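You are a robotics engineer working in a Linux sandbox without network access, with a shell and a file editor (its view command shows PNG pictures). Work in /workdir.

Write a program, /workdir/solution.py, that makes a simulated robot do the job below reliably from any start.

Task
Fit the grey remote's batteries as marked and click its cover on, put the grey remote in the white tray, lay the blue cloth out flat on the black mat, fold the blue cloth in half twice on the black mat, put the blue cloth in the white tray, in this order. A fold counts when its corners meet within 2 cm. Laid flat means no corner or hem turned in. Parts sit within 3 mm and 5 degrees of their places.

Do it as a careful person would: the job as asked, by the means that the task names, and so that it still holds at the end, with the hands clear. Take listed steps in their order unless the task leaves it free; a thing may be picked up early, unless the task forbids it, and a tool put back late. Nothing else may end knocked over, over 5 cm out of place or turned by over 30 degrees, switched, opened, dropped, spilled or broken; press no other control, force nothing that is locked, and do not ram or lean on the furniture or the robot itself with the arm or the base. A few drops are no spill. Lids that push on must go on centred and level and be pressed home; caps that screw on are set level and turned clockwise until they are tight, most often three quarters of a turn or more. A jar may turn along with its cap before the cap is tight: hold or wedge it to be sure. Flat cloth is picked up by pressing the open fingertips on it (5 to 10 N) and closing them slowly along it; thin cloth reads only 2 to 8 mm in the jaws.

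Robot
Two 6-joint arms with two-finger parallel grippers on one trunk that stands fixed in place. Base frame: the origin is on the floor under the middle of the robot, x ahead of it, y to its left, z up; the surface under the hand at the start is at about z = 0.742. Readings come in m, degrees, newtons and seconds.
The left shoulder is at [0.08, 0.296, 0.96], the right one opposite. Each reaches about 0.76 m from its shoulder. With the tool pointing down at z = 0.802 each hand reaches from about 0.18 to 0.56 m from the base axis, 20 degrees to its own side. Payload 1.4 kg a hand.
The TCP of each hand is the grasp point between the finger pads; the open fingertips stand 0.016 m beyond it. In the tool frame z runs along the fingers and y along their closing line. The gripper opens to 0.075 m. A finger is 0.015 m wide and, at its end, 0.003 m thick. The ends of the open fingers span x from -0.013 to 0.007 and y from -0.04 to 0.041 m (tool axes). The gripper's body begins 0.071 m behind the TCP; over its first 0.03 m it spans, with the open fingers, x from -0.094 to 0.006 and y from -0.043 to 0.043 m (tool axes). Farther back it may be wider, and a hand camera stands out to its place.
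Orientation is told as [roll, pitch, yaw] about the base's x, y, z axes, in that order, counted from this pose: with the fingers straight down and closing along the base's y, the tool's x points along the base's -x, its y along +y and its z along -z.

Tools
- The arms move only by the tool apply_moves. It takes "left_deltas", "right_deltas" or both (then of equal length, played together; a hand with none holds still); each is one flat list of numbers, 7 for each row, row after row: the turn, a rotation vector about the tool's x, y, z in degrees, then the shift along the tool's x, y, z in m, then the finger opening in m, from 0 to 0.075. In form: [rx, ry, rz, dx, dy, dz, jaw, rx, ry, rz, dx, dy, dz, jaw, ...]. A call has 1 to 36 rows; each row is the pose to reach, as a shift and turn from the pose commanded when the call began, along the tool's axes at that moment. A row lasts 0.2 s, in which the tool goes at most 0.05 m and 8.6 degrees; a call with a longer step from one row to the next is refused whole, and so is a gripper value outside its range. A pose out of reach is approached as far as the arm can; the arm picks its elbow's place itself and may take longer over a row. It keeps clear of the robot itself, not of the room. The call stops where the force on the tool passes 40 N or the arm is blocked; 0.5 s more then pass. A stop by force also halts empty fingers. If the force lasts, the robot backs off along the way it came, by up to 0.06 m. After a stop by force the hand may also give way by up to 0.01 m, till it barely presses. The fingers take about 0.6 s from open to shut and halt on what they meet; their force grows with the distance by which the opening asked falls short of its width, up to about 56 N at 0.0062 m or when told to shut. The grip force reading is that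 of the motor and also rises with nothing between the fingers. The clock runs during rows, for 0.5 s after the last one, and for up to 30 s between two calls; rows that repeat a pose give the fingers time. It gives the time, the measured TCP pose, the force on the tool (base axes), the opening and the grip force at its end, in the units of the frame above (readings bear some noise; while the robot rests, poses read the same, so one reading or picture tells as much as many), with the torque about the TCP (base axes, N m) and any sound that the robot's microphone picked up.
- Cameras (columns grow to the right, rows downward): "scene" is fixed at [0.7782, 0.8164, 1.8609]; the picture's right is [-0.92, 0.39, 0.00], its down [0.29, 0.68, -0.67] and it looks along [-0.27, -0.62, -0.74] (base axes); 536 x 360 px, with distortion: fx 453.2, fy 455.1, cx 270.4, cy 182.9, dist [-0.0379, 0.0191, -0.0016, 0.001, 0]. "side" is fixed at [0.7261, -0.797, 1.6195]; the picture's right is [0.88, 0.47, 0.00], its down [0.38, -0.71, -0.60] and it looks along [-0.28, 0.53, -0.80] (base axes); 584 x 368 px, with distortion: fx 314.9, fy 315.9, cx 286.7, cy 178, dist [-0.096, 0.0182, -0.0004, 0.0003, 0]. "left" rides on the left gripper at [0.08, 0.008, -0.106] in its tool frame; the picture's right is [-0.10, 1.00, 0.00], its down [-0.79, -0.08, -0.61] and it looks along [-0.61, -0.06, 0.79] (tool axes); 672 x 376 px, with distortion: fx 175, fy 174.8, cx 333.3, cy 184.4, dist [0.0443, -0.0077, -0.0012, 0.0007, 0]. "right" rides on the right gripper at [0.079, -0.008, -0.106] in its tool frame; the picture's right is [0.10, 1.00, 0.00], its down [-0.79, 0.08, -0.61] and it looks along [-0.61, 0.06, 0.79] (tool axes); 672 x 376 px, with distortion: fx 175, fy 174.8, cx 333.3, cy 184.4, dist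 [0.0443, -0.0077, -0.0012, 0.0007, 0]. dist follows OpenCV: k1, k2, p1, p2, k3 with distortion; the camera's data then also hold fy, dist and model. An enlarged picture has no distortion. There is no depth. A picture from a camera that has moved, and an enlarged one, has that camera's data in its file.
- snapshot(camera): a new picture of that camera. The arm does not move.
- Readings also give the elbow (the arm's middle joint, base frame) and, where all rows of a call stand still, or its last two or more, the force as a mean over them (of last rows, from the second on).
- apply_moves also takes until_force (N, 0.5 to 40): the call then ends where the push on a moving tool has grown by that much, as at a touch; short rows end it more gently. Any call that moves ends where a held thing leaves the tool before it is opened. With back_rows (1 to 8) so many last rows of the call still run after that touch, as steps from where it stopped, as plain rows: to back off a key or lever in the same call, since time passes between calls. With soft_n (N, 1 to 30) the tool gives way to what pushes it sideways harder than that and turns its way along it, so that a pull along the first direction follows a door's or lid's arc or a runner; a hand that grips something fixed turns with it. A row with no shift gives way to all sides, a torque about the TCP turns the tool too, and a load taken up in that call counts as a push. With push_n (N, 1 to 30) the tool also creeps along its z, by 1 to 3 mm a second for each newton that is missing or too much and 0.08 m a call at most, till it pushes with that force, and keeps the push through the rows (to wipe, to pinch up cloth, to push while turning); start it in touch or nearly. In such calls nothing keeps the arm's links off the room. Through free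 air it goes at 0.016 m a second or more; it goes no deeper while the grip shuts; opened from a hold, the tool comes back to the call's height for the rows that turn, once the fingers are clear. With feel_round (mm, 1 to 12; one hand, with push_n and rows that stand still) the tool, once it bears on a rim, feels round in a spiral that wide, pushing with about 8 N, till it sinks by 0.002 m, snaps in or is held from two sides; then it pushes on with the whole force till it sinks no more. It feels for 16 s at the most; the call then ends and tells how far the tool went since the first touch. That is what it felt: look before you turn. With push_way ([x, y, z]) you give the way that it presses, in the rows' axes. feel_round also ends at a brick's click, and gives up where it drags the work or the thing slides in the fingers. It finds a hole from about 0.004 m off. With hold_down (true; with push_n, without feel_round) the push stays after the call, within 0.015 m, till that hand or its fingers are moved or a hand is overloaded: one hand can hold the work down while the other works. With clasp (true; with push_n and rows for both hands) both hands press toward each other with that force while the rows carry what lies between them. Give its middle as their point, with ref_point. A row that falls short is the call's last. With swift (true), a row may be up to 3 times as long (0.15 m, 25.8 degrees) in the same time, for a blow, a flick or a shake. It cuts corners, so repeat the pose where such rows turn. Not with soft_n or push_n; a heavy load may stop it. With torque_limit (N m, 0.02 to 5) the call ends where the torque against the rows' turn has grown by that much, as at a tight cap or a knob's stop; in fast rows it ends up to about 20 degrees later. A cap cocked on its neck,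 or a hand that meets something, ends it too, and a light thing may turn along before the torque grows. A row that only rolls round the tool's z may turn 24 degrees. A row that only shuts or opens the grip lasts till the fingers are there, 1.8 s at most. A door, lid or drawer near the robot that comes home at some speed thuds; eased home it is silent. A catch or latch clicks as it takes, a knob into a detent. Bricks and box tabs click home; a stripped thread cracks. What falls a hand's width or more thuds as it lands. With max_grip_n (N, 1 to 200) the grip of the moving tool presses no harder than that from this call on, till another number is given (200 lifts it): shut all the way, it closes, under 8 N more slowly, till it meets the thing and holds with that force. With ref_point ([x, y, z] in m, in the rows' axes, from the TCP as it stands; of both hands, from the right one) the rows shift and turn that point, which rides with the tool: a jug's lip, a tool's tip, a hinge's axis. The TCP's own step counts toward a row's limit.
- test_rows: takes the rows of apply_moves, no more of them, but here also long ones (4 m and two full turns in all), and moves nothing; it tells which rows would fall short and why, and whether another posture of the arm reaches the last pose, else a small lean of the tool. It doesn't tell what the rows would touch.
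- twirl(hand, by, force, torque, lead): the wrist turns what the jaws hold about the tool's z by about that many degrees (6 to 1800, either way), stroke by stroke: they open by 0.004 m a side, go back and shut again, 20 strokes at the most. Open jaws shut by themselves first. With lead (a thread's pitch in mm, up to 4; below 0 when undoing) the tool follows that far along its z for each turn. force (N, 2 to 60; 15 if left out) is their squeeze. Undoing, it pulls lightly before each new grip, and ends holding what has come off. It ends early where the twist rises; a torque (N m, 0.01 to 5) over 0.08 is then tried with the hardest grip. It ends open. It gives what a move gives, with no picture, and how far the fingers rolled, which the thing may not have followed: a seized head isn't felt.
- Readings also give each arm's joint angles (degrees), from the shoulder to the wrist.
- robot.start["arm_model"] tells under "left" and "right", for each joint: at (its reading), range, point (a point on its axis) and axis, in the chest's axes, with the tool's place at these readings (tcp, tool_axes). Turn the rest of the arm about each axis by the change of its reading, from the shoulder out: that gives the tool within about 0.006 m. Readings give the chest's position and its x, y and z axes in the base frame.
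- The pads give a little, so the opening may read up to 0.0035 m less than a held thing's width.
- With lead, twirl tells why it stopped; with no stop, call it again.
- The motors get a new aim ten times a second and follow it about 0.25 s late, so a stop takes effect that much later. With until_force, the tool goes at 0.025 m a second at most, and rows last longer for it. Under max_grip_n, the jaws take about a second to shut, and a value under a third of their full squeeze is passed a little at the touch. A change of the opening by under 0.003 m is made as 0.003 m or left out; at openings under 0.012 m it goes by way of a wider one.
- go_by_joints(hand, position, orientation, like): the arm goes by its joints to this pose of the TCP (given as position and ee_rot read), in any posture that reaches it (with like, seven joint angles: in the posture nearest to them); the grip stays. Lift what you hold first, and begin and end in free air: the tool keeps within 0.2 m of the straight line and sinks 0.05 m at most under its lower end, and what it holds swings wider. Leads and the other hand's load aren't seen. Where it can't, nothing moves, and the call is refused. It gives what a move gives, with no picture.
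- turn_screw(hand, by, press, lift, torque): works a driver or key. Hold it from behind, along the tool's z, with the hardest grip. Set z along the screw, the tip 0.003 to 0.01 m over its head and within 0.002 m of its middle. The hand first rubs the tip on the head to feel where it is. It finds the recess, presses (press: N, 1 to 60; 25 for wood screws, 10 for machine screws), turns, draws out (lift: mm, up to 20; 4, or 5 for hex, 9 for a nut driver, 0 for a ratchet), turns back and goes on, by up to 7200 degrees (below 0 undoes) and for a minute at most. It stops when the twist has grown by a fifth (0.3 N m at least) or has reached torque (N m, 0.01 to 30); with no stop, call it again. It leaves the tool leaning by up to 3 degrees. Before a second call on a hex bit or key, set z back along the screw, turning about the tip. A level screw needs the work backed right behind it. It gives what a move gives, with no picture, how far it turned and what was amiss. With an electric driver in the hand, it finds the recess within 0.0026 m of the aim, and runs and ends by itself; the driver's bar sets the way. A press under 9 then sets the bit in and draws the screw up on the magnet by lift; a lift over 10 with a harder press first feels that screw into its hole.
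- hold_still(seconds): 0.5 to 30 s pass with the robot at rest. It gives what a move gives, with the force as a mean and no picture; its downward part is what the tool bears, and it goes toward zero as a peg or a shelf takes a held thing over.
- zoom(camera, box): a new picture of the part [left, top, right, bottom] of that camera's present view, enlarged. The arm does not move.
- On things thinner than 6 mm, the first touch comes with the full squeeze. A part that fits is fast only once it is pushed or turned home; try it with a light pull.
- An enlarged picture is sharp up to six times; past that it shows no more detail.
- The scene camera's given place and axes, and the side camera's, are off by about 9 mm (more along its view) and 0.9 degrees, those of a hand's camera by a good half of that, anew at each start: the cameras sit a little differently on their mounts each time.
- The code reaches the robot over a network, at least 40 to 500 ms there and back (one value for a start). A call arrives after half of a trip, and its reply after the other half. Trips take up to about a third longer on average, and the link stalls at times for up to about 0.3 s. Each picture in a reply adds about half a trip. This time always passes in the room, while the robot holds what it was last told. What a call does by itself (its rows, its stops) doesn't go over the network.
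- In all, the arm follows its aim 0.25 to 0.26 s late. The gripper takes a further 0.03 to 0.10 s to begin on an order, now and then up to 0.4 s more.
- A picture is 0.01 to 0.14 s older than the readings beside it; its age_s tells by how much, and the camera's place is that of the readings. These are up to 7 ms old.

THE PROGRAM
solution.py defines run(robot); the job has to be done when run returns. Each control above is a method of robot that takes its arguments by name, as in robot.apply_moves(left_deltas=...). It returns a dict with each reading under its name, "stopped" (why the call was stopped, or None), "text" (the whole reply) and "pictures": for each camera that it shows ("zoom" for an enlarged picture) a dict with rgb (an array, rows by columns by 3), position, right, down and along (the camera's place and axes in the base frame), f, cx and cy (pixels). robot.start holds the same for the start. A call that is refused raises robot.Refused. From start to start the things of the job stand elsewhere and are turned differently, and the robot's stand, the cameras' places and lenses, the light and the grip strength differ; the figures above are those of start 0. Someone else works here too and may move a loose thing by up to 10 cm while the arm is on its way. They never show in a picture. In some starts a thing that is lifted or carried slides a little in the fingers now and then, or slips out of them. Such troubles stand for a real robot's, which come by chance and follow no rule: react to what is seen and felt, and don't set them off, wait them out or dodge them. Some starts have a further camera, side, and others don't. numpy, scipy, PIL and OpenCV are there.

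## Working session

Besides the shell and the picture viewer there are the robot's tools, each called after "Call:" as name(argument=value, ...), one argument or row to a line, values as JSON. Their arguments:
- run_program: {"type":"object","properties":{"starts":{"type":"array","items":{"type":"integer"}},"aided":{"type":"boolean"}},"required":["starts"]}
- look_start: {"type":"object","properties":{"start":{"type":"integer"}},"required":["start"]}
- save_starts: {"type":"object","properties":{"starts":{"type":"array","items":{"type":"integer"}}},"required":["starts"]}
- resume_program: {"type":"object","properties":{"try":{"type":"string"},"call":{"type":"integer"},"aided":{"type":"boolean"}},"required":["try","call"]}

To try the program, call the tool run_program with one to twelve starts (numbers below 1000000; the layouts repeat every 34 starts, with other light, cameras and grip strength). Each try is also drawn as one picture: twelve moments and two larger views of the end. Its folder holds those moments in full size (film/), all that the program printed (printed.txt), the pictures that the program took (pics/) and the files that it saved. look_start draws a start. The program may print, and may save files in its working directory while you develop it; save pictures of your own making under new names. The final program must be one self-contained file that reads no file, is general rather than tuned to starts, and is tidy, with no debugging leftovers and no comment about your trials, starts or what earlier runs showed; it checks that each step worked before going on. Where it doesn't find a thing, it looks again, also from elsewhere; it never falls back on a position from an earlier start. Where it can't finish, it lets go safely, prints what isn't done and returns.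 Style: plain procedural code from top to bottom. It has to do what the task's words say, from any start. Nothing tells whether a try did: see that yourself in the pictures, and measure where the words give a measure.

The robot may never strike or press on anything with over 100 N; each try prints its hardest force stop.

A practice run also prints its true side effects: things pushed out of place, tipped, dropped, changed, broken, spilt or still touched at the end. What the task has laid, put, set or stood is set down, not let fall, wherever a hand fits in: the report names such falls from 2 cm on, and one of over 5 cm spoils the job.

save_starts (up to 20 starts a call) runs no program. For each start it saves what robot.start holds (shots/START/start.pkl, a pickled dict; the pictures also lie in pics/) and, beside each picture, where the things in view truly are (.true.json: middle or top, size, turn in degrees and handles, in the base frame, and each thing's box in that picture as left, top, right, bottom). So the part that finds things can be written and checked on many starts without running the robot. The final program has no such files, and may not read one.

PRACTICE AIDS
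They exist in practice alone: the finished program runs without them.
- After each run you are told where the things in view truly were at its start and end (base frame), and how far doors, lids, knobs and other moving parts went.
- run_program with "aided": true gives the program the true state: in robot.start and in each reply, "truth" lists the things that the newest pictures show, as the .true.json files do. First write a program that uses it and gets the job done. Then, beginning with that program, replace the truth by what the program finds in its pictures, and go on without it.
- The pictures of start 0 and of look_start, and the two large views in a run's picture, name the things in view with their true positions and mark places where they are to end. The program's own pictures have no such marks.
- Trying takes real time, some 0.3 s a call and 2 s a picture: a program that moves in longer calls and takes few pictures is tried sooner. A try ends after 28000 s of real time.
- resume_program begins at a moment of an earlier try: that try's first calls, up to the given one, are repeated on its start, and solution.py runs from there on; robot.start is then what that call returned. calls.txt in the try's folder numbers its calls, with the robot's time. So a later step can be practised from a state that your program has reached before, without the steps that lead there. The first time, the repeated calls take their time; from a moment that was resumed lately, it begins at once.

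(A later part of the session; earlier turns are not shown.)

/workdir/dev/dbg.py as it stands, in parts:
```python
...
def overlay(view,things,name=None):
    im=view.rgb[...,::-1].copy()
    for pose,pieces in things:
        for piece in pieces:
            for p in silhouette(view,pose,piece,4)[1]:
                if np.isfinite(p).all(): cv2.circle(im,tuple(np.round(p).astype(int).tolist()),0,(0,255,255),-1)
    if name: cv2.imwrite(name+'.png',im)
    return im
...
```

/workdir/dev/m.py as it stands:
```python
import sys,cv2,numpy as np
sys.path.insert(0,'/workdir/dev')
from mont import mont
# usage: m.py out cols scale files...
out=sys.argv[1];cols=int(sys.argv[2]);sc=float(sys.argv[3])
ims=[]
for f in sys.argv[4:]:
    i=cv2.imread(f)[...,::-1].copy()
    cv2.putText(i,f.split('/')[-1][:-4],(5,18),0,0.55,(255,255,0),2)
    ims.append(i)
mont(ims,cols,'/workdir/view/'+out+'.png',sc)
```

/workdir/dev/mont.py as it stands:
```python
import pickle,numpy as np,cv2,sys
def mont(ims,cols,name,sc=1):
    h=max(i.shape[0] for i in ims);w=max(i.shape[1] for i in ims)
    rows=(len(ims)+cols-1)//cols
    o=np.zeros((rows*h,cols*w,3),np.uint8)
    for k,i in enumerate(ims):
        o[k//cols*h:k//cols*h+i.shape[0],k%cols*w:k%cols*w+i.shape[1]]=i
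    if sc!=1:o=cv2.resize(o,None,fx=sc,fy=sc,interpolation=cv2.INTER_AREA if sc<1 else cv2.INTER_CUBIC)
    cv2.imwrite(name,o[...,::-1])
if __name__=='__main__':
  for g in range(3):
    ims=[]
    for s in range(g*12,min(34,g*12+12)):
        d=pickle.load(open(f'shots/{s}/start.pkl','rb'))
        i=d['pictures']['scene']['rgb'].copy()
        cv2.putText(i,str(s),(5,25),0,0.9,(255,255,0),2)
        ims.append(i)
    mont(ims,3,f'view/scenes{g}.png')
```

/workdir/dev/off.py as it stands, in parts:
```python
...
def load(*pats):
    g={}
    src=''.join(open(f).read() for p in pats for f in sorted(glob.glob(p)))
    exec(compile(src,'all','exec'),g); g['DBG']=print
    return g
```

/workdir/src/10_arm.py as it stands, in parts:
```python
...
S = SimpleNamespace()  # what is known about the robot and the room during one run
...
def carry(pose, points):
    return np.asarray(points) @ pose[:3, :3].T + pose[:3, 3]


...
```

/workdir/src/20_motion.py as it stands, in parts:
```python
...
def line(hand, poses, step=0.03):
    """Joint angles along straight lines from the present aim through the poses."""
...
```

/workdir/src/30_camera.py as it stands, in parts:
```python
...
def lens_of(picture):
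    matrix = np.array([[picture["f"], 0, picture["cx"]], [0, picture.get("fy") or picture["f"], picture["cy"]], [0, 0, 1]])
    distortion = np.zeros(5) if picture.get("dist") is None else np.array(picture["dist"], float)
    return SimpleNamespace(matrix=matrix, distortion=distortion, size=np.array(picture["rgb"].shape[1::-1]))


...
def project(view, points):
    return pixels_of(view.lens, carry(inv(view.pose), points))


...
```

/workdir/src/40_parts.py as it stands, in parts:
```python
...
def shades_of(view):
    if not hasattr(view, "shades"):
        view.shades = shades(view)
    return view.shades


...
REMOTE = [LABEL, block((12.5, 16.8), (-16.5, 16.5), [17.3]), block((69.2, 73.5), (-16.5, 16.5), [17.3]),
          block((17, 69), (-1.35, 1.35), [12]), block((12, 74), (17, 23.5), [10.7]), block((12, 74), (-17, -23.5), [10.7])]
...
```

```bash
cd /workdir; cat dev/dbg.py dev/e9.py dev/l.sh dev/v.sh dev/b.sh; cat runs/046_start0/log.txt | cut -c1-220 | tail -60
```

```text
# ---- development helpers
import pickle, time, os, sys, traceback
np.set_printoptions(precision=4,suppress=True,linewidth=170)
T0=time.time()
def DBG(*a):
    with open('log.txt','a') as f: print('[%5.0f|%4.0f]'%(S.reading['t'],time.time()-T0),*a,file=f)
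def save_state(name):
    pickle.dump({k:v for k,v in S.__dict__.items() if k not in('robot',)},open(name+'.pkl','wb'))
    DBG('STATE',name,'call',S.robot.calls)
class Spy:
    def __init__(s,robot,calls=0): s.r=robot;s.calls=calls;s.start=robot.start;s.Refused=robot.Refused;s.last=robot.start;s.truth={}; s.keep(robot.start)
    def keep(s,r):
        for n in {t['name'] for t in r.get('truth',[])}: s.truth[n]=[t for t in r['truth'] if t['name']==n]
    def __getattr__(s,n):
        def f(**k):
            s.calls+=1;r=getattr(s.r,n)(**k);s.last=r;s.keep(r)
            if n not in('snapshot','zoom','test_rows'):
                ex=[l for l in r['text'].split('\n') if not l.startswith(('t:','left_','right_','chest','left joints','right joints'))]
                if ex: DBG('   >> call',s.calls,ex)
            return r
        return f
def load_state(robot,path,calls):
    S.__dict__.update(pickle.load(open(path,'rb')));S.robot=Spy(robot,calls)
def truth(name): return S.robot.truth.get(name)
def show(h,tag=''):
    a,n=aim(h),now(h);r=S.reading
    DBG(tag,h,'p',place(n),'err',np.round((place(n)-place(a))*1000,1),np.round(twist_of(n@inv(a)),1),'F',r[h+'_contact_force'],'gap',gap(h),r[h+'_finger_force'],'q',np.round(S.motor[h]))
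def keep(view,name):
    pickle.dump(view,open(name+'.view','wb'));cv2.imwrite(name+'.png',view.rgb[...,::-1]);return view
def guard(f):
    def run(robot):
        try: f(robot)
        except Exception: DBG(traceback.format_exc())
    return run
def W(p):
    m=truth('black mat')[0]['top']; return carry(S.mat@turn(2,wrap(-yaw_of(S.mat),90)+yaw_of(S.mat))@shift(-np.array(m)),p)
def tcorners(): return W(np.array(truth('blue cloth')[0]['own_corners']))
def tcloth(tag=''):
    c=truth('blue cloth')[0];DBG(tag,'cloth',np.round(tcorners(),3).tolist(),'open',c['lies_open'],'top',c['top_z'])
def shot(name,cam,centre,half=0.22):
    v=look_closely(cam,np.array(centre)+box_corners(*[(-half*.7,half*.7)]*3));return keep(v,name)
def overlay(view,things,name=None):
    im=view.rgb[...,::-1].copy()
    for pose,pieces in things:
        for piece in pieces:
            for p in silhouette(view,pose,piece,4)[1]:
                if np.isfinite(p).all(): cv2.circle(im,tuple(np.round(p).astype(int).tolist()),0,(0,255,255),-1)
    if name: cv2.imwrite(name+'.png',im)
    return im
NK=[0]
def keep_fit(view,things):
    NK[0]+=1;overlay(view,[(p,THINGS[n].pieces) for p,n in things],'f%02d'%NK[0])
    pickle.dump((SimpleNamespace(**{k:v for k,v in view.__dict__.items() if k!='shades'}),things),open('f%02d.view'%NK[0],'wb'))
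def tparts():
    look('scene');r=truth('grey remote')[0];R=shift(r['centre'])@turn(2,r['yaw']+180)@shift(0,0,-.011)
    DBG('TRUE',[(n[:3],np.round(carry(inv(R),t['centre'])*1000).tolist(),round(wrap(t['yaw']-r['yaw']+180)),t['tilt']) for n in('red battery','battery cover') for t in truth(n) or []])
def save_state(name):
    pickle.dump({k:v for k,v in S.__dict__.items() if k not in('robot','views')},open(name+'.pkl','wb'))
    DBG('STATE',name,'call',S.robot.calls)
def rec(tag,goal):
    h=S.load.hand;DBG('  ',tag,np.round(place(inv(S.place['remote']@shift(place(goal)))@now(h)@S.load.held)*1000,1),S.reading[h+'_contact_force'])
def tparts():
    if not S.robot.truth: return
    look('scene');r=truth('grey remote')[0];R=shift(r['centre'])@turn(2,r['yaw']+180)@shift(0,0,-.011)
    DBG('TRUE',[(n[:3],np.round(carry(inv(R),t['centre'])*1000).tolist(),round(wrap(t['yaw']-r['yaw']+180)),t['tilt']) for n in('red battery','battery cover') for t in truth(n) or []])


@guard
def run(robot):
    st=int(os.getcwd().split('start')[-1])
    begin(Spy(robot));get_bearings();save_state('cal')
    S.place={};S.filled=[];S.load=None;S.table=table_cells(look_over())
    attempt(read_slots)
    for slot in(1,-1): attempt(fit_battery,slot)
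    attempt(fit_cover);save_state('closed')
    attempt(stow_remote);park('right');save_state('stowed')
#!/bin/bash
# l.sh [regex of lines to keep] : filtered logs of last run
cd /workdir; date; N=$(ls -d runs/*|tail -1|cut -c1-8); for R in $(ls -d $N*); do echo "== $R"; grep -E "${1:-.}" $R/log.txt | grep -v -E '^ *(File|try: f)|~~|\^\^' | sed -E 's/^\[ *([0-9]+)\|[ 0-9]+\]/\1/; s/np.float(32|64)//g; s/ +/ /g' | cut -c1-${W:-150} | tail -${T:-80}; done
#!/bin/bash
# v.sh glob cols scale : log + montage of last run(s)
cd /workdir; date; N=$(ls -d runs/*|tail -1|cut -c1-8); for R in $(ls -d $N*); do echo $R; cat $R/log.txt | cut -c1-${W:-220} | tail -${T:-60}; done
if [ -n "$1" ]; then python3 dev/m.py a ${2:-3} ${3:-0.8} $(ls $N*/$1.png | grep -v film.png); fi
#!/bin/bash
cd /workdir; cat "$@" > solution.py; python3 -m py_compile solution.py
[  275| 283]    >> call 168 ['stops so far: 1, the hardest at 40 N']
[  278| 284]    >> call 169 ['stops so far: 1, the hardest at 40 N']
[  279| 286]    >> call 170 ['stops so far: 1, the hardest at 40 N']
[  280| 288]    >> call 171 ['stops so far: 1, the hardest at 40 N']
[  281| 289]    >> call 172 ['stops so far: 1, the hardest at 40 N']
[  282| 292]    >> call 173 ['stops so far: 1, the hardest at 40 N']
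[  284| 292]    dipped [-6.2  0.5 10.9] [-0.7, -0.2, 2.2]
[  284| 294]    >> call 174 ['stops so far: 1, the hardest at 40 N']
[  285| 294]    slid [-1.5  1.  10.1] [-1.7, 5.9, 1.3]
[  285| 298]    >> call 175 ['stops so far: 1, the hardest at 40 N']
[  287| 298]    level [2.1 1.9 6.3] [1.8, -5.3, -2.1]
[  287| 301]    >> call 176 ['stops so far: 1, the hardest at 40 N']
[  289| 305]    >> call 177 ['stops so far: 1, the hardest at 40 N']
[  291| 308]    >> call 178 ['stops so far: 1, the hardest at 40 N']
[  292| 312]    >> call 179 ['stops so far: 1, the hardest at 40 N']
[  294| 312]    pressed 29 [ 1.6 -0.7 -1.7] [-0.2, 0.2, 4.9]
[  294| 318]    >> call 182 ['stops so far: 1, the hardest at 40 N']
[  297| 320]   pull: stayed 0.51 came 0.52
[  297| 324]    >> call 185 ['stops so far: 1, the hardest at 40 N']
[  300| 326]    >> call 186 ['stops so far: 1, the hardest at 40 N']
[  301| 327]    >> call 187 ['stops so far: 1, the hardest at 40 N']
[  303| 337]    >> call 188 ['stops so far: 1, the hardest at 40 N']
[  311| 340]    >> call 189 ['stops so far: 1, the hardest at 40 N']
[  313| 341]   fit closed remote [0.36]
[  313| 341] STATE closed call 190
[  313| 343]    >> call 191 ['stops so far: 1, the hardest at 40 N']
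[  315| 347]    >> call 192 ['stops so far: 1, the hardest at 40 N']
[  319| 354]    >> call 193 ['stops so far: 1, the hardest at 40 N']
[  324| 359] search tray [ 0.528 -0.468  0.74 ] 20 0.7
[  324| 366]    >> call 198 ['stops so far: 1, the hardest at 40 N']
[  332| 369] tray [ 0.518  -0.472   0.7411] 20.47228514448716 0.7443181818181818
[  332| 373]    >> call 202 ['stops so far: 1, the hardest at 40 N']
[  338| 374]   fit closed remote [0.28]
[  338| 376]    >> call 204 ['stops so far: 1, the hardest at 40 N']
[  339| 377]    >> call 205 ['stops so far: 1, the hardest at 40 N']
[  341| 379]    >> call 206 ['stops so far: 1, the hardest at 40 N']
[  342| 380]    >> call 207 ['stops so far: 1, the hardest at 40 N']
[  343| 381]    >> call 208 ['stops so far: 1, the hardest at 40 N']
[  344| 382]   again [ 0.  -1.4  2.4] 0.3
[  344| 384]    >> call 210 ['stops so far: 1, the hardest at 40 N']
[  346| 385]    >> call 211 ['stops so far: 1, the hardest at 40 N']
[  348| 386]    >> call 212 ['stops so far: 1, the hardest at 40 N']
[  349| 386] at grasp right p [0.3535 0.012  0.7681] err [-0.7 -0.7 -2. ] [-0.2  0.2 -0. ] F [1.2, 0.9, -2.3] gap 0.066 0.2 q [47. 61. 60. 61. 88. -2.]
[  349| 389]    >> call 213 ['stops so far: 1, the hardest at 40 N']
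[  350| 392]    >> call 214 ['stops so far: 1, the hardest at 40 N']
[  352| 405]    >> call 215 ['stops so far: 1, the hardest at 40 N']
[  359| 406]   slid [-2.9  0.5  1.7]
[  359| 411]    >> call 217 ['stops so far: 1, the hardest at 40 N']
[  361| 411] put down right p [ 0.4187 -0.507   0.7695] err [-3.2  1.5 10.6] [ 0.4  0.5 -0.3] F [0.7, -0.9, 8.4] gap 0.0474 43.9 q [-34.  52.  79.  52.  87.  35.]
[  361| 414]    >> call 218 ['stops so far: 1, the hardest at 40 N']
[  364| 416]    >> call 219 ['stops so far: 1, the hardest at 40 N']
[  365| 417]    >> call 220 ['stops so far: 1, the hardest at 40 N']
[  366| 418]    >> call 221 ['stops so far: 1, the hardest at 40 N']
[  368| 419]   fit closed remote [0.32]
[  368| 419] in tray [[ 0.085  0.082  0.011]
 [ 0.133  0.081  0.012]
 [ 0.08  -0.087  0.004]
 [ 0.128 -0.089  0.004]]
[  368| 422]    >> call 223 ['stops so far: 1, the hardest at 40 N']
[  371| 422] STATE stowed call 223
```

```bash
cd /workdir; sed -i "s/'chest','left joints','right joints'))\]/'chest','left joints','right joints','stops so far'))]/" dev/dbg.py; ls runs/046_start0 | tr '\n' ' '; ls runs/046_start0/film; python3 - <<'E'
import json,glob
for s in (0,9,27):
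    for f in glob.glob(f'shots/{s}/pics/*scene.true.json'):
        for t in json.load(open(f)) if isinstance(json.load(open(f)),list) else json.load(open(f))['things']:
            if 'tray' in t['name'] or 'cover' in t['name'] or 'remote' in t['name']: print(s,t)
E
```

```text
cal.pkl calls.txt closed.pkl f01.png f01.view f02.png f02.view f03.png f03.view f04.png f04.view f05.png f05.view f06.png f06.view f07.png f07.view f08.png f08.view f09.png f09.view f10.png f10.view f11.png f11.view f12.png f12.view f13.png f13.view f14.png f14.view f15.png f15.view f16.png f16.view f17.png f17.view f18.png f18.view f19.png f19.view f20.png f20.view f21.png f21.view f22.png f22.view film film.png log.txt pics printed.txt solution.py stowed.pkl 00_0s.png
01_20s.png
02_49s.png
03_74s.png
04_92s.png
05_121s.png
06_145s.png
07_183s.png
08_216s.png
09_258s.png
10_319s.png
11_371s.png
0 {'name': 'grey remote', 'centre': [0.394, 0.238, 0.751], 'size': [0.17, 0.048, 0.022], 'yaw': -89.0, 'tilt': 0, 'foot_top_z': [0.74, 0.762], 'box': [303, 239, 347, 295]}
0 {'name': 'battery cover', 'centre': [0.322, 0.209, 0.746], 'size': [0.061, 0.048, 0.012], 'yaw': -93.0, 'tilt': 0, 'foot_top_z': [0.74, 0.751], 'box': [330, 238, 353, 262]}
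0 {'name': 'white tray', 'top': [0.516, -0.465, 0.744], 'size': [0.198, 0.298], 'yaw': -70.0}
9 {'name': 'grey remote', 'centre': [0.404, 0.045, 0.753], 'size': [0.17, 0.048, 0.022], 'yaw': 116.0, 'tilt': 1, 'foot_top_z': [0.74, 0.766], 'box': [227, 129, 265, 164]}
9 {'name': 'battery cover', 'centre': [0.297, 0.072, 0.746], 'size': [0.061, 0.048, 0.012], 'yaw': -79.0, 'tilt': 0, 'foot_top_z': [0.74, 0.751], 'box': [206, 138, 224, 154]}
9 {'name': 'white tray', 'top': [0.504, -0.526, 0.744], 'size': [0.198, 0.298], 'yaw': -90.0}
27 {'name': 'grey remote', 'centre': [0.381, 0.461, 0.751], 'size': [0.17, 0.048, 0.022], 'yaw': 108.0, 'tilt': 0, 'foot_top_z': [0.74, 0.762], 'box': [265, 253, 328, 321]}
27 {'name': 'battery cover', 'centre': [0.263, 0.507, 0.746], 'size': [0.061, 0.048, 0.012], 'yaw': 44.0, 'tilt': 0, 'foot_top_z': [0.74, 0.751], 'box': [337, 275, 370, 309]}
27 {'name': 'white tray', 'top': [0.395, -0.324, 0.744], 'size': [0.198, 0.298], 'yaw': -87.0}
27 {'name': 'white tray', 'centre': [0.395, -0.324, 0.752], 'size': [0.21, 0.31, 0.025], 'yaw': -87.0, 'tilt': 0, 'foot_top_z': [0.74, 0.765], 'box': [186, 104, 275, 142]}
```

View /workdir/runs/046_start0/film.png

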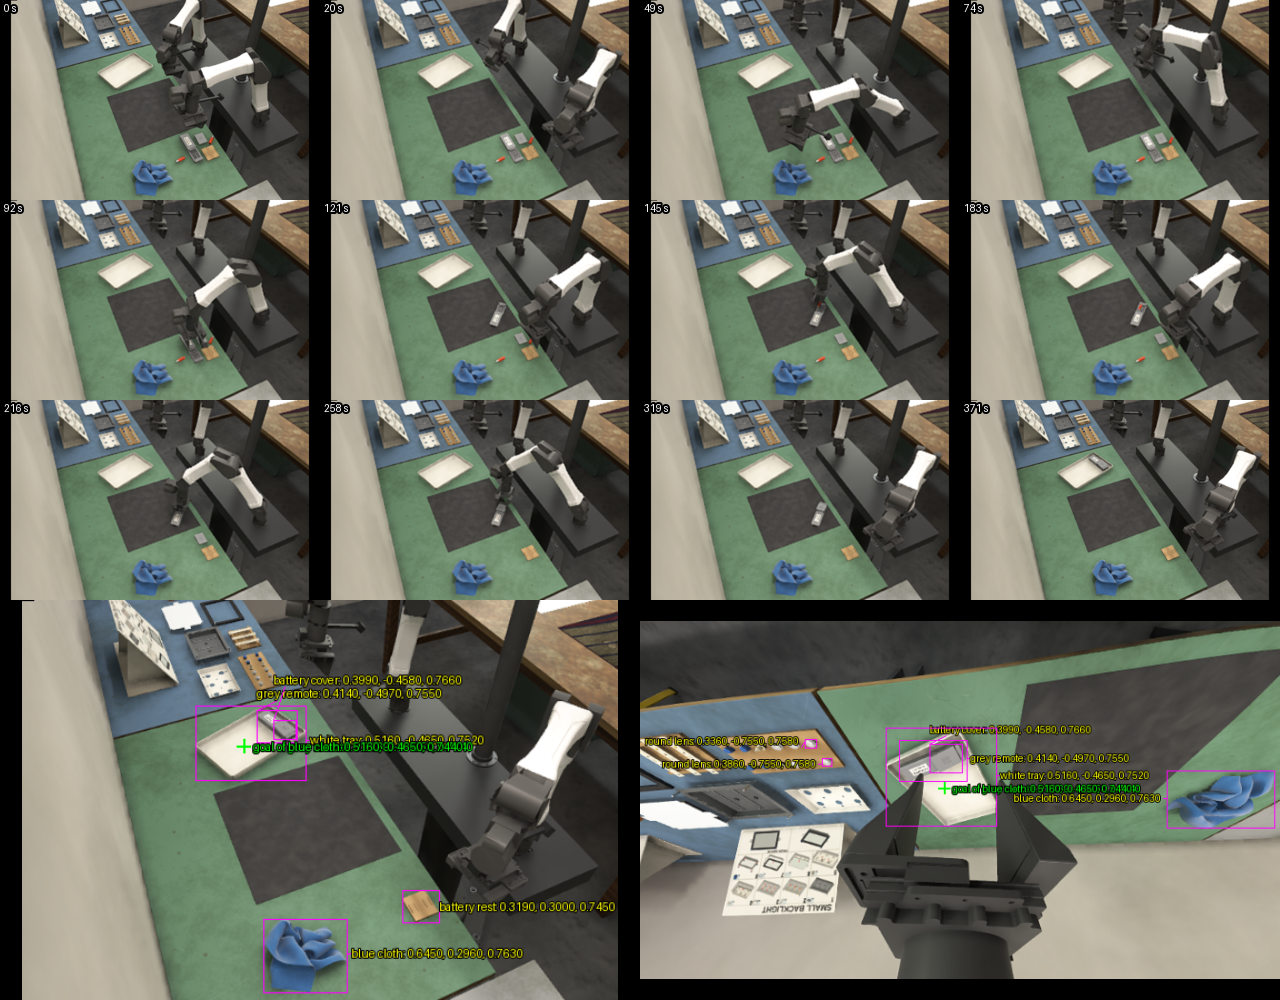

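```bash
cd /workdir; for s in 0 9 27; do echo == $s; grep -v 'stops so far: ., the hardest at .. N.\]$' runs/046_start$s/log.txt | awk '/fit cover/{p=1} p' | awk '/STATE closed/{exit} 1' | cut -c1-170 | sed -E 's/^\[ *([0-9]+)\|[ 0-9]+\]/\1/; s/ +/ /g' | tail -42; done
```

```text
== 0
242 fit cover [0.96]
245 again [ 1.5 -0.3 -0.2] 0.93
247 at grasp left p [0.3192 0.1986 0.7587] err [ 1. -1. -0.1] [ 0.1 0.1 -0.1] F [-0.4, -0.5, 1.7] gap 0.0594 0.1 q [ 25. 26. 128. 27. 87. -65.]
254 over remote [-3.7 -1. -0.5] 0.47 held [ 1.7 0.9 17.5] 0.69
258 dipped [-5.7 0.9 10.4] [-0.1, -0.3, 1.4]
260 slid [-1.2 1.2 10.3] [-2.3, 5.3, 1.1]
262 level [-0.3 0.8 9.1] [2.8, -3.8, 0.2]
265 >> call 157 ['stops so far: 1, the hardest at 40 N', 'stopped in row 5 (left hand): the force on the tool passed its limit at 40 N (the readings are from 
269 pressed 29 [ 0.1 0.5 -5.5] [-1.2, -0.4, 2.6]
272 pull: stayed 0.82 came 0.43
275 over remote [-5. -0.5 1.2] 0.49 held [ 3.1 -1.8 14.2] 0.57
284 dipped [-6.2 0.5 10.9] [-0.7, -0.2, 2.2]
285 slid [-1.5 1. 10.1] [-1.7, 5.9, 1.3]
287 level [2.1 1.9 6.3] [1.8, -5.3, -2.1]
294 pressed 29 [ 1.6 -0.7 -1.7] [-0.2, 0.2, 4.9]
297 pull: stayed 0.51 came 0.52
313 fit closed remote [0.36]
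== 9
314 level [-1.1 1.7 7.5] [1.3, -1.7, 6.4]
320 pressed 29 [-1.4 1. 3.2] [1.9, -1.0, 4.9]
323 pull: stayed 0.68 came 0.48
325 over remote [-5. 0.1 1.7] 0.78 held [ 1.6 1.5 10.8] 0.55
333 dipped [-4. -1. 8.8] [-0.2, 1.0, 2.0]
334 slid [ 0.7 0.7 11.2] [3.7, -4.5, -1.8]
336 level [ 0.3 -0.3 6.7] [-2.8, 3.2, 4.4]
343 pressed 29 [ 0.3 -0.6 1.8] [0.5, -1.6, 4.5]
346 pull: stayed 0.58 came 0.44
346 MISHAP the cover did not go into its place
360 search cover [0.29 0.07 0.74] 100 0.9
365 fit cover [0.97]
370 again [ 0.6 1. -0.1] 0.93
372 at grasp left p [0.2897 0.0694 0.7565] err [-0.8 0.3 -1.9] [0.2 0.2 0.2] F [0.7, -0.3, 2.2] gap 0.0583 0.1 q [ 48. 34. 113. 30. 89. -29.]
380 over remote [-6. -0.1 1.8] 0.45 held [-1.5 1.7 16.8] 0.79
386 dipped [-6. 0.4 9.2] [0.2, -0.9, 1.5]
387 slid [-1.1 -1. 9.4] [-2.1, 6.3, 1.1]
389 level [ 0.9 0.9 10.7] [3.8, -6.3, -0.1]
396 pressed 29 [ 1.7 -0.4 2.6] [0.5, -2.9, 5.4]
399 pull: stayed 0.84 came 0.84
401 over remote [-6.6 -1. 1.9] 0.44 held [-0.8 1.7 13.9] 0.7
405 dipped [-5.4 -0.1 9.6] [-0.4, 0.1, 1.9]
407 slid [-0.2 -1.8 8.4] [-2.2, 5.2, -0.1]
409 level [-0.7 0.9 10.3] [3.3, -6.3, 0.9]
415 pressed 29 [ 0.2 -0.5 4.3] [0.0, 0.7, 5.3]
418 pull: stayed 0.68 came 0.68
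420 over remote [-6.6 0. 2.3] 0.48 held [ 0.6 2.6 12.9] 0.79
426 dipped [-8.4 1.1 10.1] [-2.6, 2.3, 1.9]
427 slid [-4. -1.1 8.7] [-2.4, 4.0, 1.1]
429 level [-2.4 0.1 7.6] [-1.0, 0.2, 7.1]
432 >> call 328 ['stops so far: 1', 'stopped in row 5 (left hand): the arm was blocked; the commanded pose is now the measured one']
434 >> call 329 ['stops so far: 1']
436 pressed 29 [-2.5 -0.1 3.9] [-0.2, -1.2, 3.6]
436 >> call 332 ['stops so far: 1']
438 pull: stayed 0.75 came 0.78
438 >> call 335 ['stops so far: 1']
441 >> call 336 ['stops so far: 1']
442 >> call 337 ['stops so far: 1']
443 >> call 338 ['stops so far: 1']
444 >> call 339 ['stops so far: 1']
445 >> call 340 ['stops so far: 1']
446 fit closed remote [0.43]
== 27
240 fit cover [0.97]
244 again [0. 0. 0.] 0.0
244 MISHAP the cover has moved
253 search cover [0.332 0.462 0.74 ] 55 0.99
261 fit cover [0.98]
264 again [-0.1 0. -0.1] 0.95
266 at grasp left p [0.3342 0.4654 0.7583] err [ 1.5 0.5 -0.7] [ 0.1 -0. 0.3] F [0.8, -0.3, 0.3] gap 0.0588 0.1 q [-34. 36. 110. 30. 92. 19.]
276 over remote [-4.5 -1.4 -1. ] 0.41 held [-0.3 -0.1 21.8] 0.75
280 dipped [-5.5 0.6 10.7] [0.2, 0.4, 2.0]
281 slid [-0.6 1.1 9.4] [-1.8, 5.6, 0.4]
283 level [2.2 1.3 9.8] [1.2, -6.2, -1.1]
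290 pressed 29 [3.9 0.6 2.9] [0.8, -2.5, 4.8]
292 pull: stayed 0.39 came 0.41
308 fit closed remote [0.44]
```

```bash
cd /workdir; python3 dev/m.py a 3 0.7 runs/046_start0/f1[3-9].png runs/046_start0/f2[0-2].png
```

```text
(no output)
```

View /workdir/view/a.png

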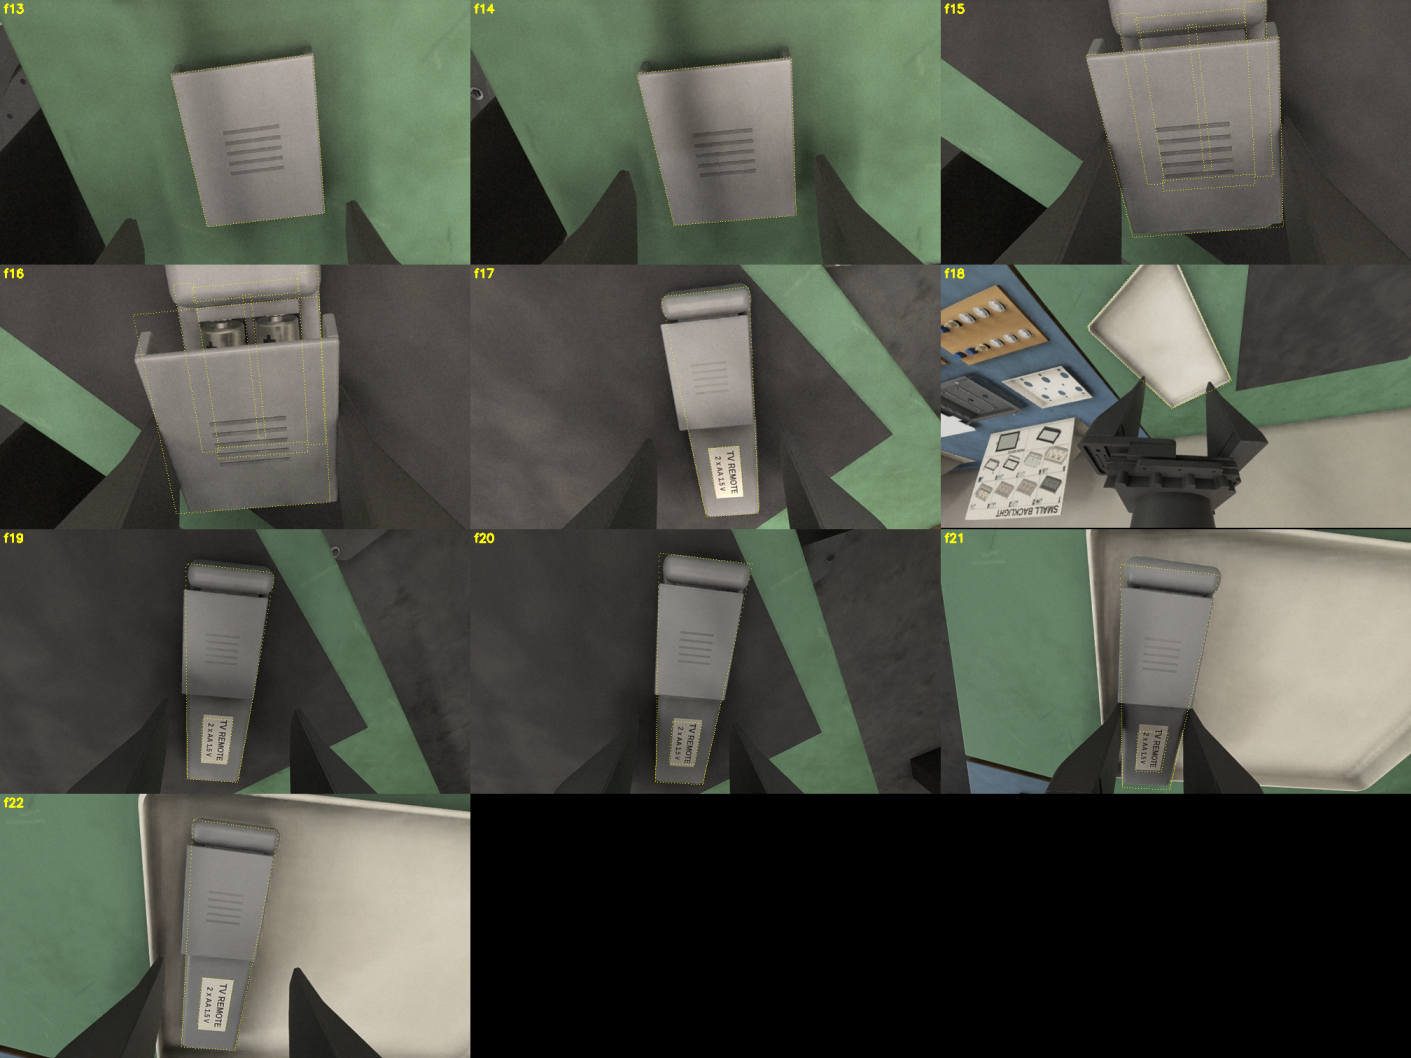

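```bash
cd /workdir; ls runs/046_start0/pics | grep -v json | sed -n 95,135p | tr '\n' ' '; grep -n -E 'zoom' runs/046_start0/calls.txt | sed -n 12,30p | cut -c1-100; grep -h -i -E "snap|click" runs/046*/log.txt | cut -c1-200 | head; grep -E "seated" runs/046*/log.txt
```

```text
74:74 131.5 s zoom
80:80 146.3 s zoom
87:87 156.7 s zoom
89:89 158.9 s zoom
95:95 174.6 s zoom
99:99 183.4 s zoom
100:100 183.8 s zoom
104:104 190.0 s zoom
110:110 196.3 s zoom
116:116 205.9 s zoom
124:124 218.2 s zoom
126:126 220.5 s zoom
131:131 231.6 s zoom
135:135 237.8 s zoom
136:136 238.2 s zoom
140:140 242.6 s zoom
143:143 245.4 s zoom
149:149 254.4 s zoom
150:150 254.8 s zoom
[  153| 143]    >> call 85 ['heard: snap']
[  212| 204]    >> call 126 ['heard: snap']
[  311| 310]    >> call 195 ['heard: snap']
[  159| 145]    >> call 87 ['heard: snap']
[  260| 252]    >> call 145 ['heard: snap']
[  152| 139]    >> call 89 ['heard: snap']
[  256| 242]    >> call 149 ['heard: snap']
[  204| 200]    >> call 125 ['heard: snap']
runs/046_start0/log.txt:[  174| 162]   seated 1 [ 0.8 -0.3 -2.1] 0.81
runs/046_start0/log.txt:[  231| 222]   seated -1 [ 1.3 -0.3  3. ] 0.48
runs/046_start11/log.txt:[  173| 161]   seated 1 [-0.7  0.2  2.1] 0.72
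runs/046_start11/log.txt:[  228| 218]   seated -1 [ 0.5 -0.1  4.9] 0.67
runs/046_start12/log.txt:[  172| 159]   seated 1 [ 0.1 -0.   0.5] 0.79
runs/046_start12/log.txt:[  238| 230]   seated -1 [-1.3  0.1  4.1] 0.83
runs/046_start18/log.txt:[  169| 154]   seated 1 [-0.1 -0.2 -1.2] 0.83
runs/046_start18/log.txt:[  234| 220]   seated -1 [-1. -0.  5.] 0.79
runs/046_start27/log.txt:[  158| 150]   seated 1 [-1.   0.2  3.4] 0.77
runs/046_start27/log.txt:[  225| 218]   seated -1 [-0.8  0.2  0.9] 0.8
runs/046_start9/log.txt:[  176| 170]   seated 1 [0.1 0.1 1.9] 0.48
runs/046_start9/log.txt:[  243| 245]   seated -1 [0.7 0.  2.2] 0.58
```

```bash
cd /workdir; for s in 0 9 11 12 18 27; do echo == $s; grep -E "snap|seated|pressed|pull|level|MISHAP|STATE" runs/046_start$s/log.txt | awk '/seated -1/{n++} n<2' | sed -E 's/^\[ *([0-9]+)\|[ 0-9]+\]/\1/; s/ +/ /g' | cut -c1-90 | head -16; done; ls runs/046_start0/pics | head -5
```

```text
== 0
78 STATE cal call 37
153 level [0.5 0.8 6.9] [3.8, -4.5, -1.5]
153 >> call 85 ['heard: snap']
156 pressed 20 [ 0.7 0.2 -1. ] [0.7, -1.7, 2.4]
159 pull: stayed 0.32 came 0.78
174 seated 1 [ 0.8 -0.3 -2.1] 0.81
213 level [-2.5 0.5 4.8] [0.3, -0.2, 2.4]
218 pressed 20 [-3.3 0.8 1. ] [0.4, 0.1, 3.8]
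220 pull: stayed 0.27 came 0.36
231 seated -1 [ 1.3 -0.3 3. ] 0.48
262 level [-0.3 0.8 9.1] [2.8, -3.8, 0.2]
269 pressed 29 [ 0.1 0.5 -5.5] [-1.2, -0.4, 2.6]
272 pull: stayed 0.82 came 0.43
287 level [2.1 1.9 6.3] [1.8, -5.3, -2.1]
294 pressed 29 [ 1.6 -0.7 -1.7] [-0.2, 0.2, 4.9]
297 pull: stayed 0.51 came 0.52
== 9
73 STATE cal call 37
94 MISHAP the remote did not come up in the fingers
162 level [2.9 0. 5.9] [3.6, -7.3, -1.4]
167 pressed 20 [ 2.9 0.1 -0.5] [0.9, -1.1, 3.2]
169 pull: stayed 0.36 came 0.75
176 seated 1 [0.1 0.1 1.9] 0.48
228 level [2. 0.1 5.7] [4.0, -6.2, -0.6]
233 pressed 20 [ 1.9 0.5 -0.5] [1.2, -1.4, 3.1]
236 pull: stayed 0.32 came 0.48
243 seated -1 [0.7 0. 2.2] 0.58
278 level [ 1.1 1.7 10.8] [2.7, -6.5, 0.5]
284 pressed 29 [2. 0.4 0.2] [0.3, -2.7, 4.2]
287 pull: stayed 0.83 came 0.83
296 level [ 0.6 1.3 10.2] [2.2, -3.8, -0.3]
302 pressed 29 [1.2 0.1 1.2] [1.7, -3.0, 5.5]
305 pull: stayed 0.68 came 0.31
== 11
76 STATE cal call 37
153 level [2.3 0.6 6.2] [4.6, -6.4, -0.8]
158 pressed 20 [ 2.7 -0.4 -0.1] [0.6, -2.7, 2.6]
161 pull: stayed 0.3 came 0.65
173 seated 1 [-0.7 0.2 2.1] 0.72
212 level [1.2 1. 6.8] [5.1, -6.3, -1.4]
212 >> call 126 ['heard: snap']
216 pressed 20 [ 1.4 -0.1 -0.5] [-1.9, 3.3, 0.0]
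218 pull: stayed 0.44 came 0.42
228 seated -1 [ 0.5 -0.1 4.9] 0.67
228 MISHAP the battery is not in its slot
269 MISHAP the battery could not be made out closely
311 >> call 195 ['heard: snap']
316 MISHAP a finger landed on something beside the battery
355 MISHAP the battery could not be made out closely
394 MISHAP the battery could not be made out closely
== 12
78 STATE cal call 35
157 level [ 1.1 -0.5 4.2] [0.6, -0.1, 1.8]
159 >> call 87 ['heard: snap']
162 pressed 20 [ 1. -0.9 -1.3] [2.2, -1.6, 3.5]
165 pull: stayed 0.62 came 0.76
172 seated 1 [ 0.1 -0. 0.5] 0.79
213 level [ 1.3 -0.1 6.9] [3.2, -4.5, -1.9]
219 pressed 20 [ 1.3 -1.3 -0.4] [-1.9, 1.0, 1.8]
221 pull: stayed 0.26 came 0.49
238 seated -1 [-1.3 0.1 4.1] 0.83
238 MISHAP the battery is not in its slot
260 >> call 145 ['heard: snap']
262 MISHAP the battery did not come up in the fingers
287 MISHAP a finger landed on something beside the battery
309 MISHAP the battery did not come up in the fingers
335 MISHAP the battery did not come up in the fingers
== 18
77 STATE cal call 37
152 level [ 1.3 -0.4 6.7] [5.1, -7.7, -1.3]
152 >> call 89 ['heard: snap']
156 pressed 20 [ 0.9 -1.5 -0.6] [-1.5, 3.2, 1.3]
158 pull: stayed 0.77 came 0.42
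169 seated 1 [-0.1 -0.2 -1.2] 0.83
210 level [2.3 0. 9.3] [2.9, -6.0, -1.2]
215 pressed 20 [ 3.5 -4.3 -1.2] [-2.3, 6.2, 0.3]
218 pull: stayed 0.36 came 0.47
234 seated -1 [-1. -0. 5.] 0.79
234 MISHAP the battery is not in its slot
256 >> call 149 ['heard: snap']
258 MISHAP the battery did not come up in the fingers
312 MISHAP a finger landed on something beside the battery
350 MISHAP the battery did not come up in the fingers
376 MISHAP a finger landed on something beside the battery
== 27
72 STATE cal call 35
144 level [2. 0.4 5.3] [0.2, -0.1, 3.2]
149 pressed 20 [ 2. -0.3 1.9] [0.6, -0.2, 1.8]
151 pull: stayed 0.36 came 0.62
158 seated 1 [-1. 0.2 3.4] 0.77
204 level [1.2 0.7 7.3] [2.9, -4.6, -1.7]
204 >> call 125 ['heard: snap']
207 pressed 20 [ 1.1 -0.6 -1. ] [1.0, -1.1, 3.7]
209 pull: stayed 0.36 came 0.45
225 seated -1 [-0.8 0.2 0.9] 0.8
244 MISHAP the cover has moved
283 level [2.2 1.3 9.8] [1.2, -6.2, -1.1]
290 pressed 29 [3.9 0.6 2.9] [0.8, -2.5, 4.8]
292 pull: stayed 0.39 came 0.41
308 STATE closed call 190
337 MISHAP the closed remote did not come up in the fingers
000_left.json
000_left.png
000_right.json
000_right.png
000_scene.json
```

```bash
cd /workdir; ls runs/046_start0/pics | grep png | tr '\n' ' ' | cut -c1-900; python3 dev/m.py a 3 0.7 $(ls runs/046_start0/pics/*zoom.png | sed -n '29,40p')
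```

```text
000_left.png 000_right.png 000_scene.png 000_side.png 004_scene.png 005_side.png 008_right.png 010_right.png 013_right.png 015_right.png 018_right.png 020_right.png 023_right.png 025_right.png 030_left.png 032_left.png 035_left.png 037_left.png 040_left.png 042_left.png 045_left.png 047_zoom.png 048_zoom.png 050_left.png 051_right.png 055_zoom.png 056_zoom.png 057_left.png 058_right.png 061_zoom.png 064_zoom.png 071_zoom.png 077_zoom.png 082_zoom.png 083_zoom.png 084_left.png 085_right.png 088_zoom.png 091_zoom.png 099_zoom.png 107_zoom.png 109_zoom.png 117_zoom.png 122_zoom.png 123_zoom.png 124_left.png 125_right.png 127_zoom.png 134_zoom.png 141_zoom.png 150_zoom.png 152_zoom.png 158_zoom.png 162_zoom.png 163_zoom.png 164_left.png 165_right.png 167_zoom.png 171_zoom.png 177_zoom.png 178_zoom.png 188_zoom.png 189_zoom.png 191_zoom.png 193_zoom.png 196_zoom.png 197_zoom.png 211_zoom.png 
```

View /workdir/view/a.png

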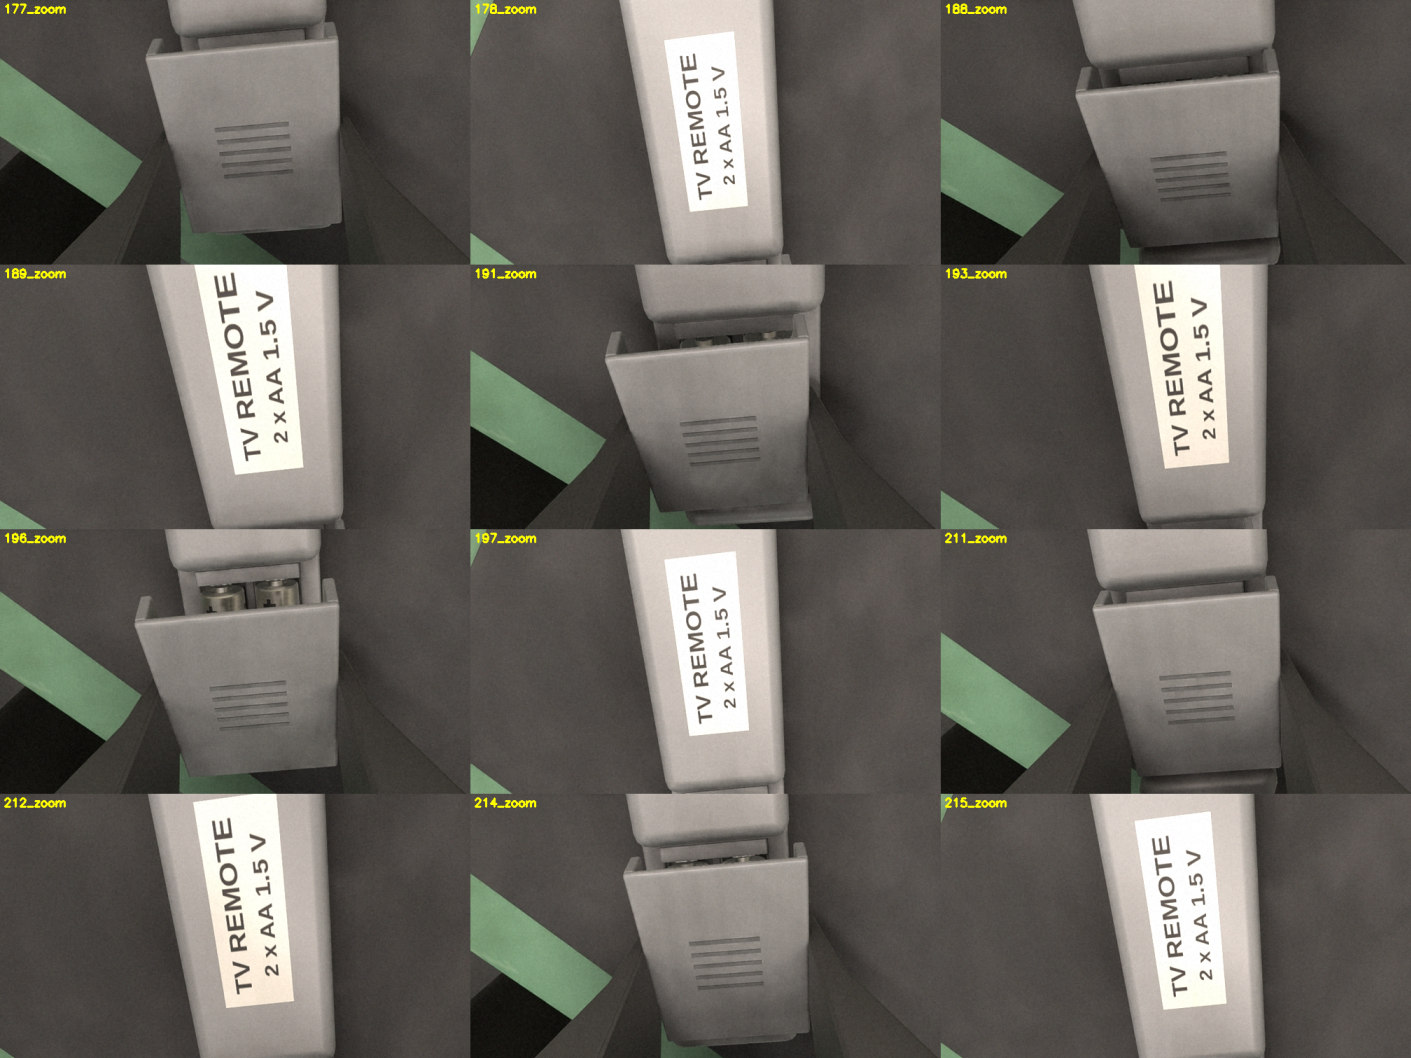

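```bash
cd /workdir; cat dev/off.py; cat > /tmp/t.py <<'E'
import sys;sys.path.insert(0,'dev')
from off import *
g=load('src/[1-5]*.py','dev/dbg.py');globals().update(g)
import json
R='runs/046_start0/'
S.__dict__.update(pickle.load(open(R+'cal.pkl','rb')))
v,th=pickle.load(open(R+'f15.view','rb'))
j=json.load(open(R+'pics/178_zoom.json'));j['rgb']=cv2.imread(R+'pics/178_zoom.png')[...,::-1].copy()
print({k:j[k] for k in j if k!='rgb'}); j1=json.load(open(R+'pics/177_zoom.json'));print(j1)
v2=SimpleNamespace(**v.__dict__);v2.rgb=j['rgb'];v2.lens=lens_of(j)
rem=th[1][0]
v0,t0=pickle.load(open(R+'f12.view','rb'))
overlay(v2,[(rem,REMOTE)],'view/x1');overlay(v,[(rem,REMOTE)],'view/x2')
p=shades_of(v2).pale;cv2.imwrite('view/x3.png',np.nan_to_num(p)*60)
E
OMP_NUM_THREADS=1 python3 /tmp/t.py; python3 dev/m.py a 3 0.9 view/x[123].png
```

```text
import sys,glob,pickle,os
os.chdir('/workdir')
def load(*pats):
    g={}
    src=''.join(open(f).read() for p in pats for f in sorted(glob.glob(p)))
    exec(compile(src,'all','exec'),g); g['DBG']=print
    return g
{'position': [0.3764, 0.044, 0.9164], 'right': [0.6951, -0.7177, -0.0425], 'down': [-0.5955, -0.6079, 0.5253], 'along': [-0.4027, -0.3398, -0.8499], 'f': 547.8, 'cx': 389.6, 'cy': 539.3, 'age_s': 0.022}
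{'position': [0.3764, 0.044, 0.9163], 'right': [0.695, -0.7179, -0.0426], 'down': [-0.5954, -0.6076, 0.5257], 'along': [-0.4031, -0.34, -0.8496], 'f': 728.7, 'cx': 390.1, 'cy': 266.5, 'age_s': 0.028}[ WARN:0@0.593] global loadsave.cpp:1063 imwrite_ Unsupported depth image for selected encoder is fallbacked to CV_8U.
```

View /workdir/view/a.png

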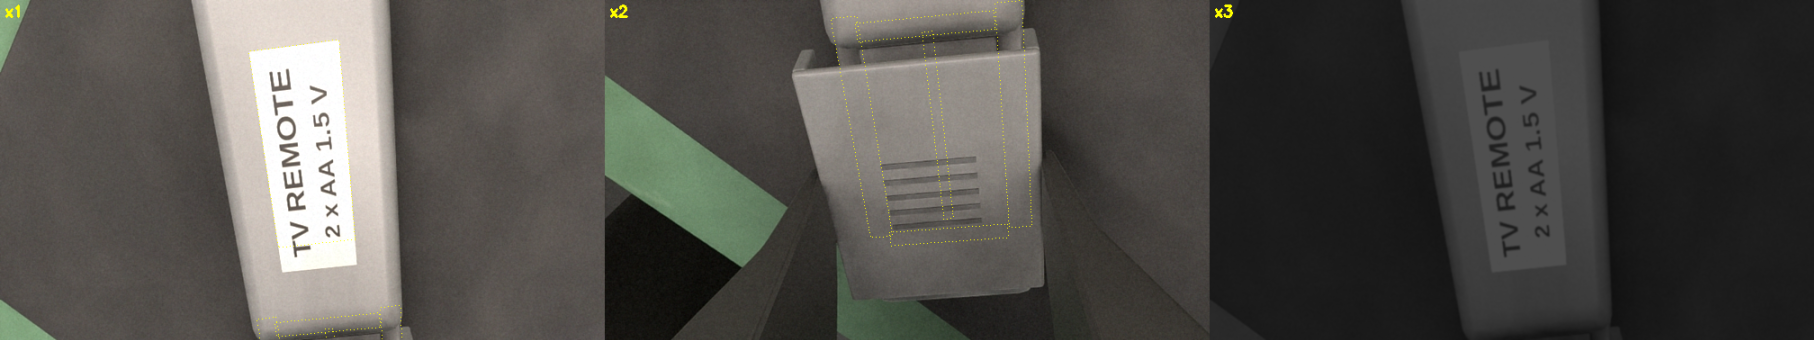

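```bash
cd /workdir; cat > /tmp/t.py <<'E'
import sys;sys.path.insert(0,'dev')
from off import *
g=load('src/[1-5]*.py','dev/dbg.py');globals().update(g)
import json
out=[]
for s in (0,9,11,12,18,27):
  R='runs/046_start%d/'%s
  S.__dict__.update(pickle.load(open(R+'cal.pkl','rb')))
  n=0
  for f in sorted(glob.glob(R+'f*.view')):
    v,th=pickle.load(open(f,'rb'))
    if len(th)==1 and th[0][1]=='remote':
        n+=1
        if n==3 or n==4:
            x,y=np.meshgrid(np.arange(-90,90,.2)/1000,np.arange(-26,26,.2)/1000)
            px=project(v,carry(th[0][0],np.dstack([x,y,np.full(x.shape,.022)]))).astype(np.float32)
            im=cv2.remap(v.rgb[...,::-1],px[...,0],px[...,1],cv2.INTER_LINEAR)
            for k in range(0,900,50): cv2.line(im,(k,0),(k,12),(0,255,255))
            for k in (-51.9,-8.8,12,74): cv2.line(im,(int((k+90)*5),50),(int((k+90)*5),90),(0,0,255))
            cv2.putText(im,f[-16:-5],(5,30),0,.5,(0,255,0));out.append(im[30:230] if 0 else im[:150])
cv2.imwrite('view/a.png',np.hstack([np.vstack(out[0::2]),np.vstack(out[1::2])]))
E
OMP_NUM_THREADS=1 python3 /tmp/t.py
```

```text
(no output)
```

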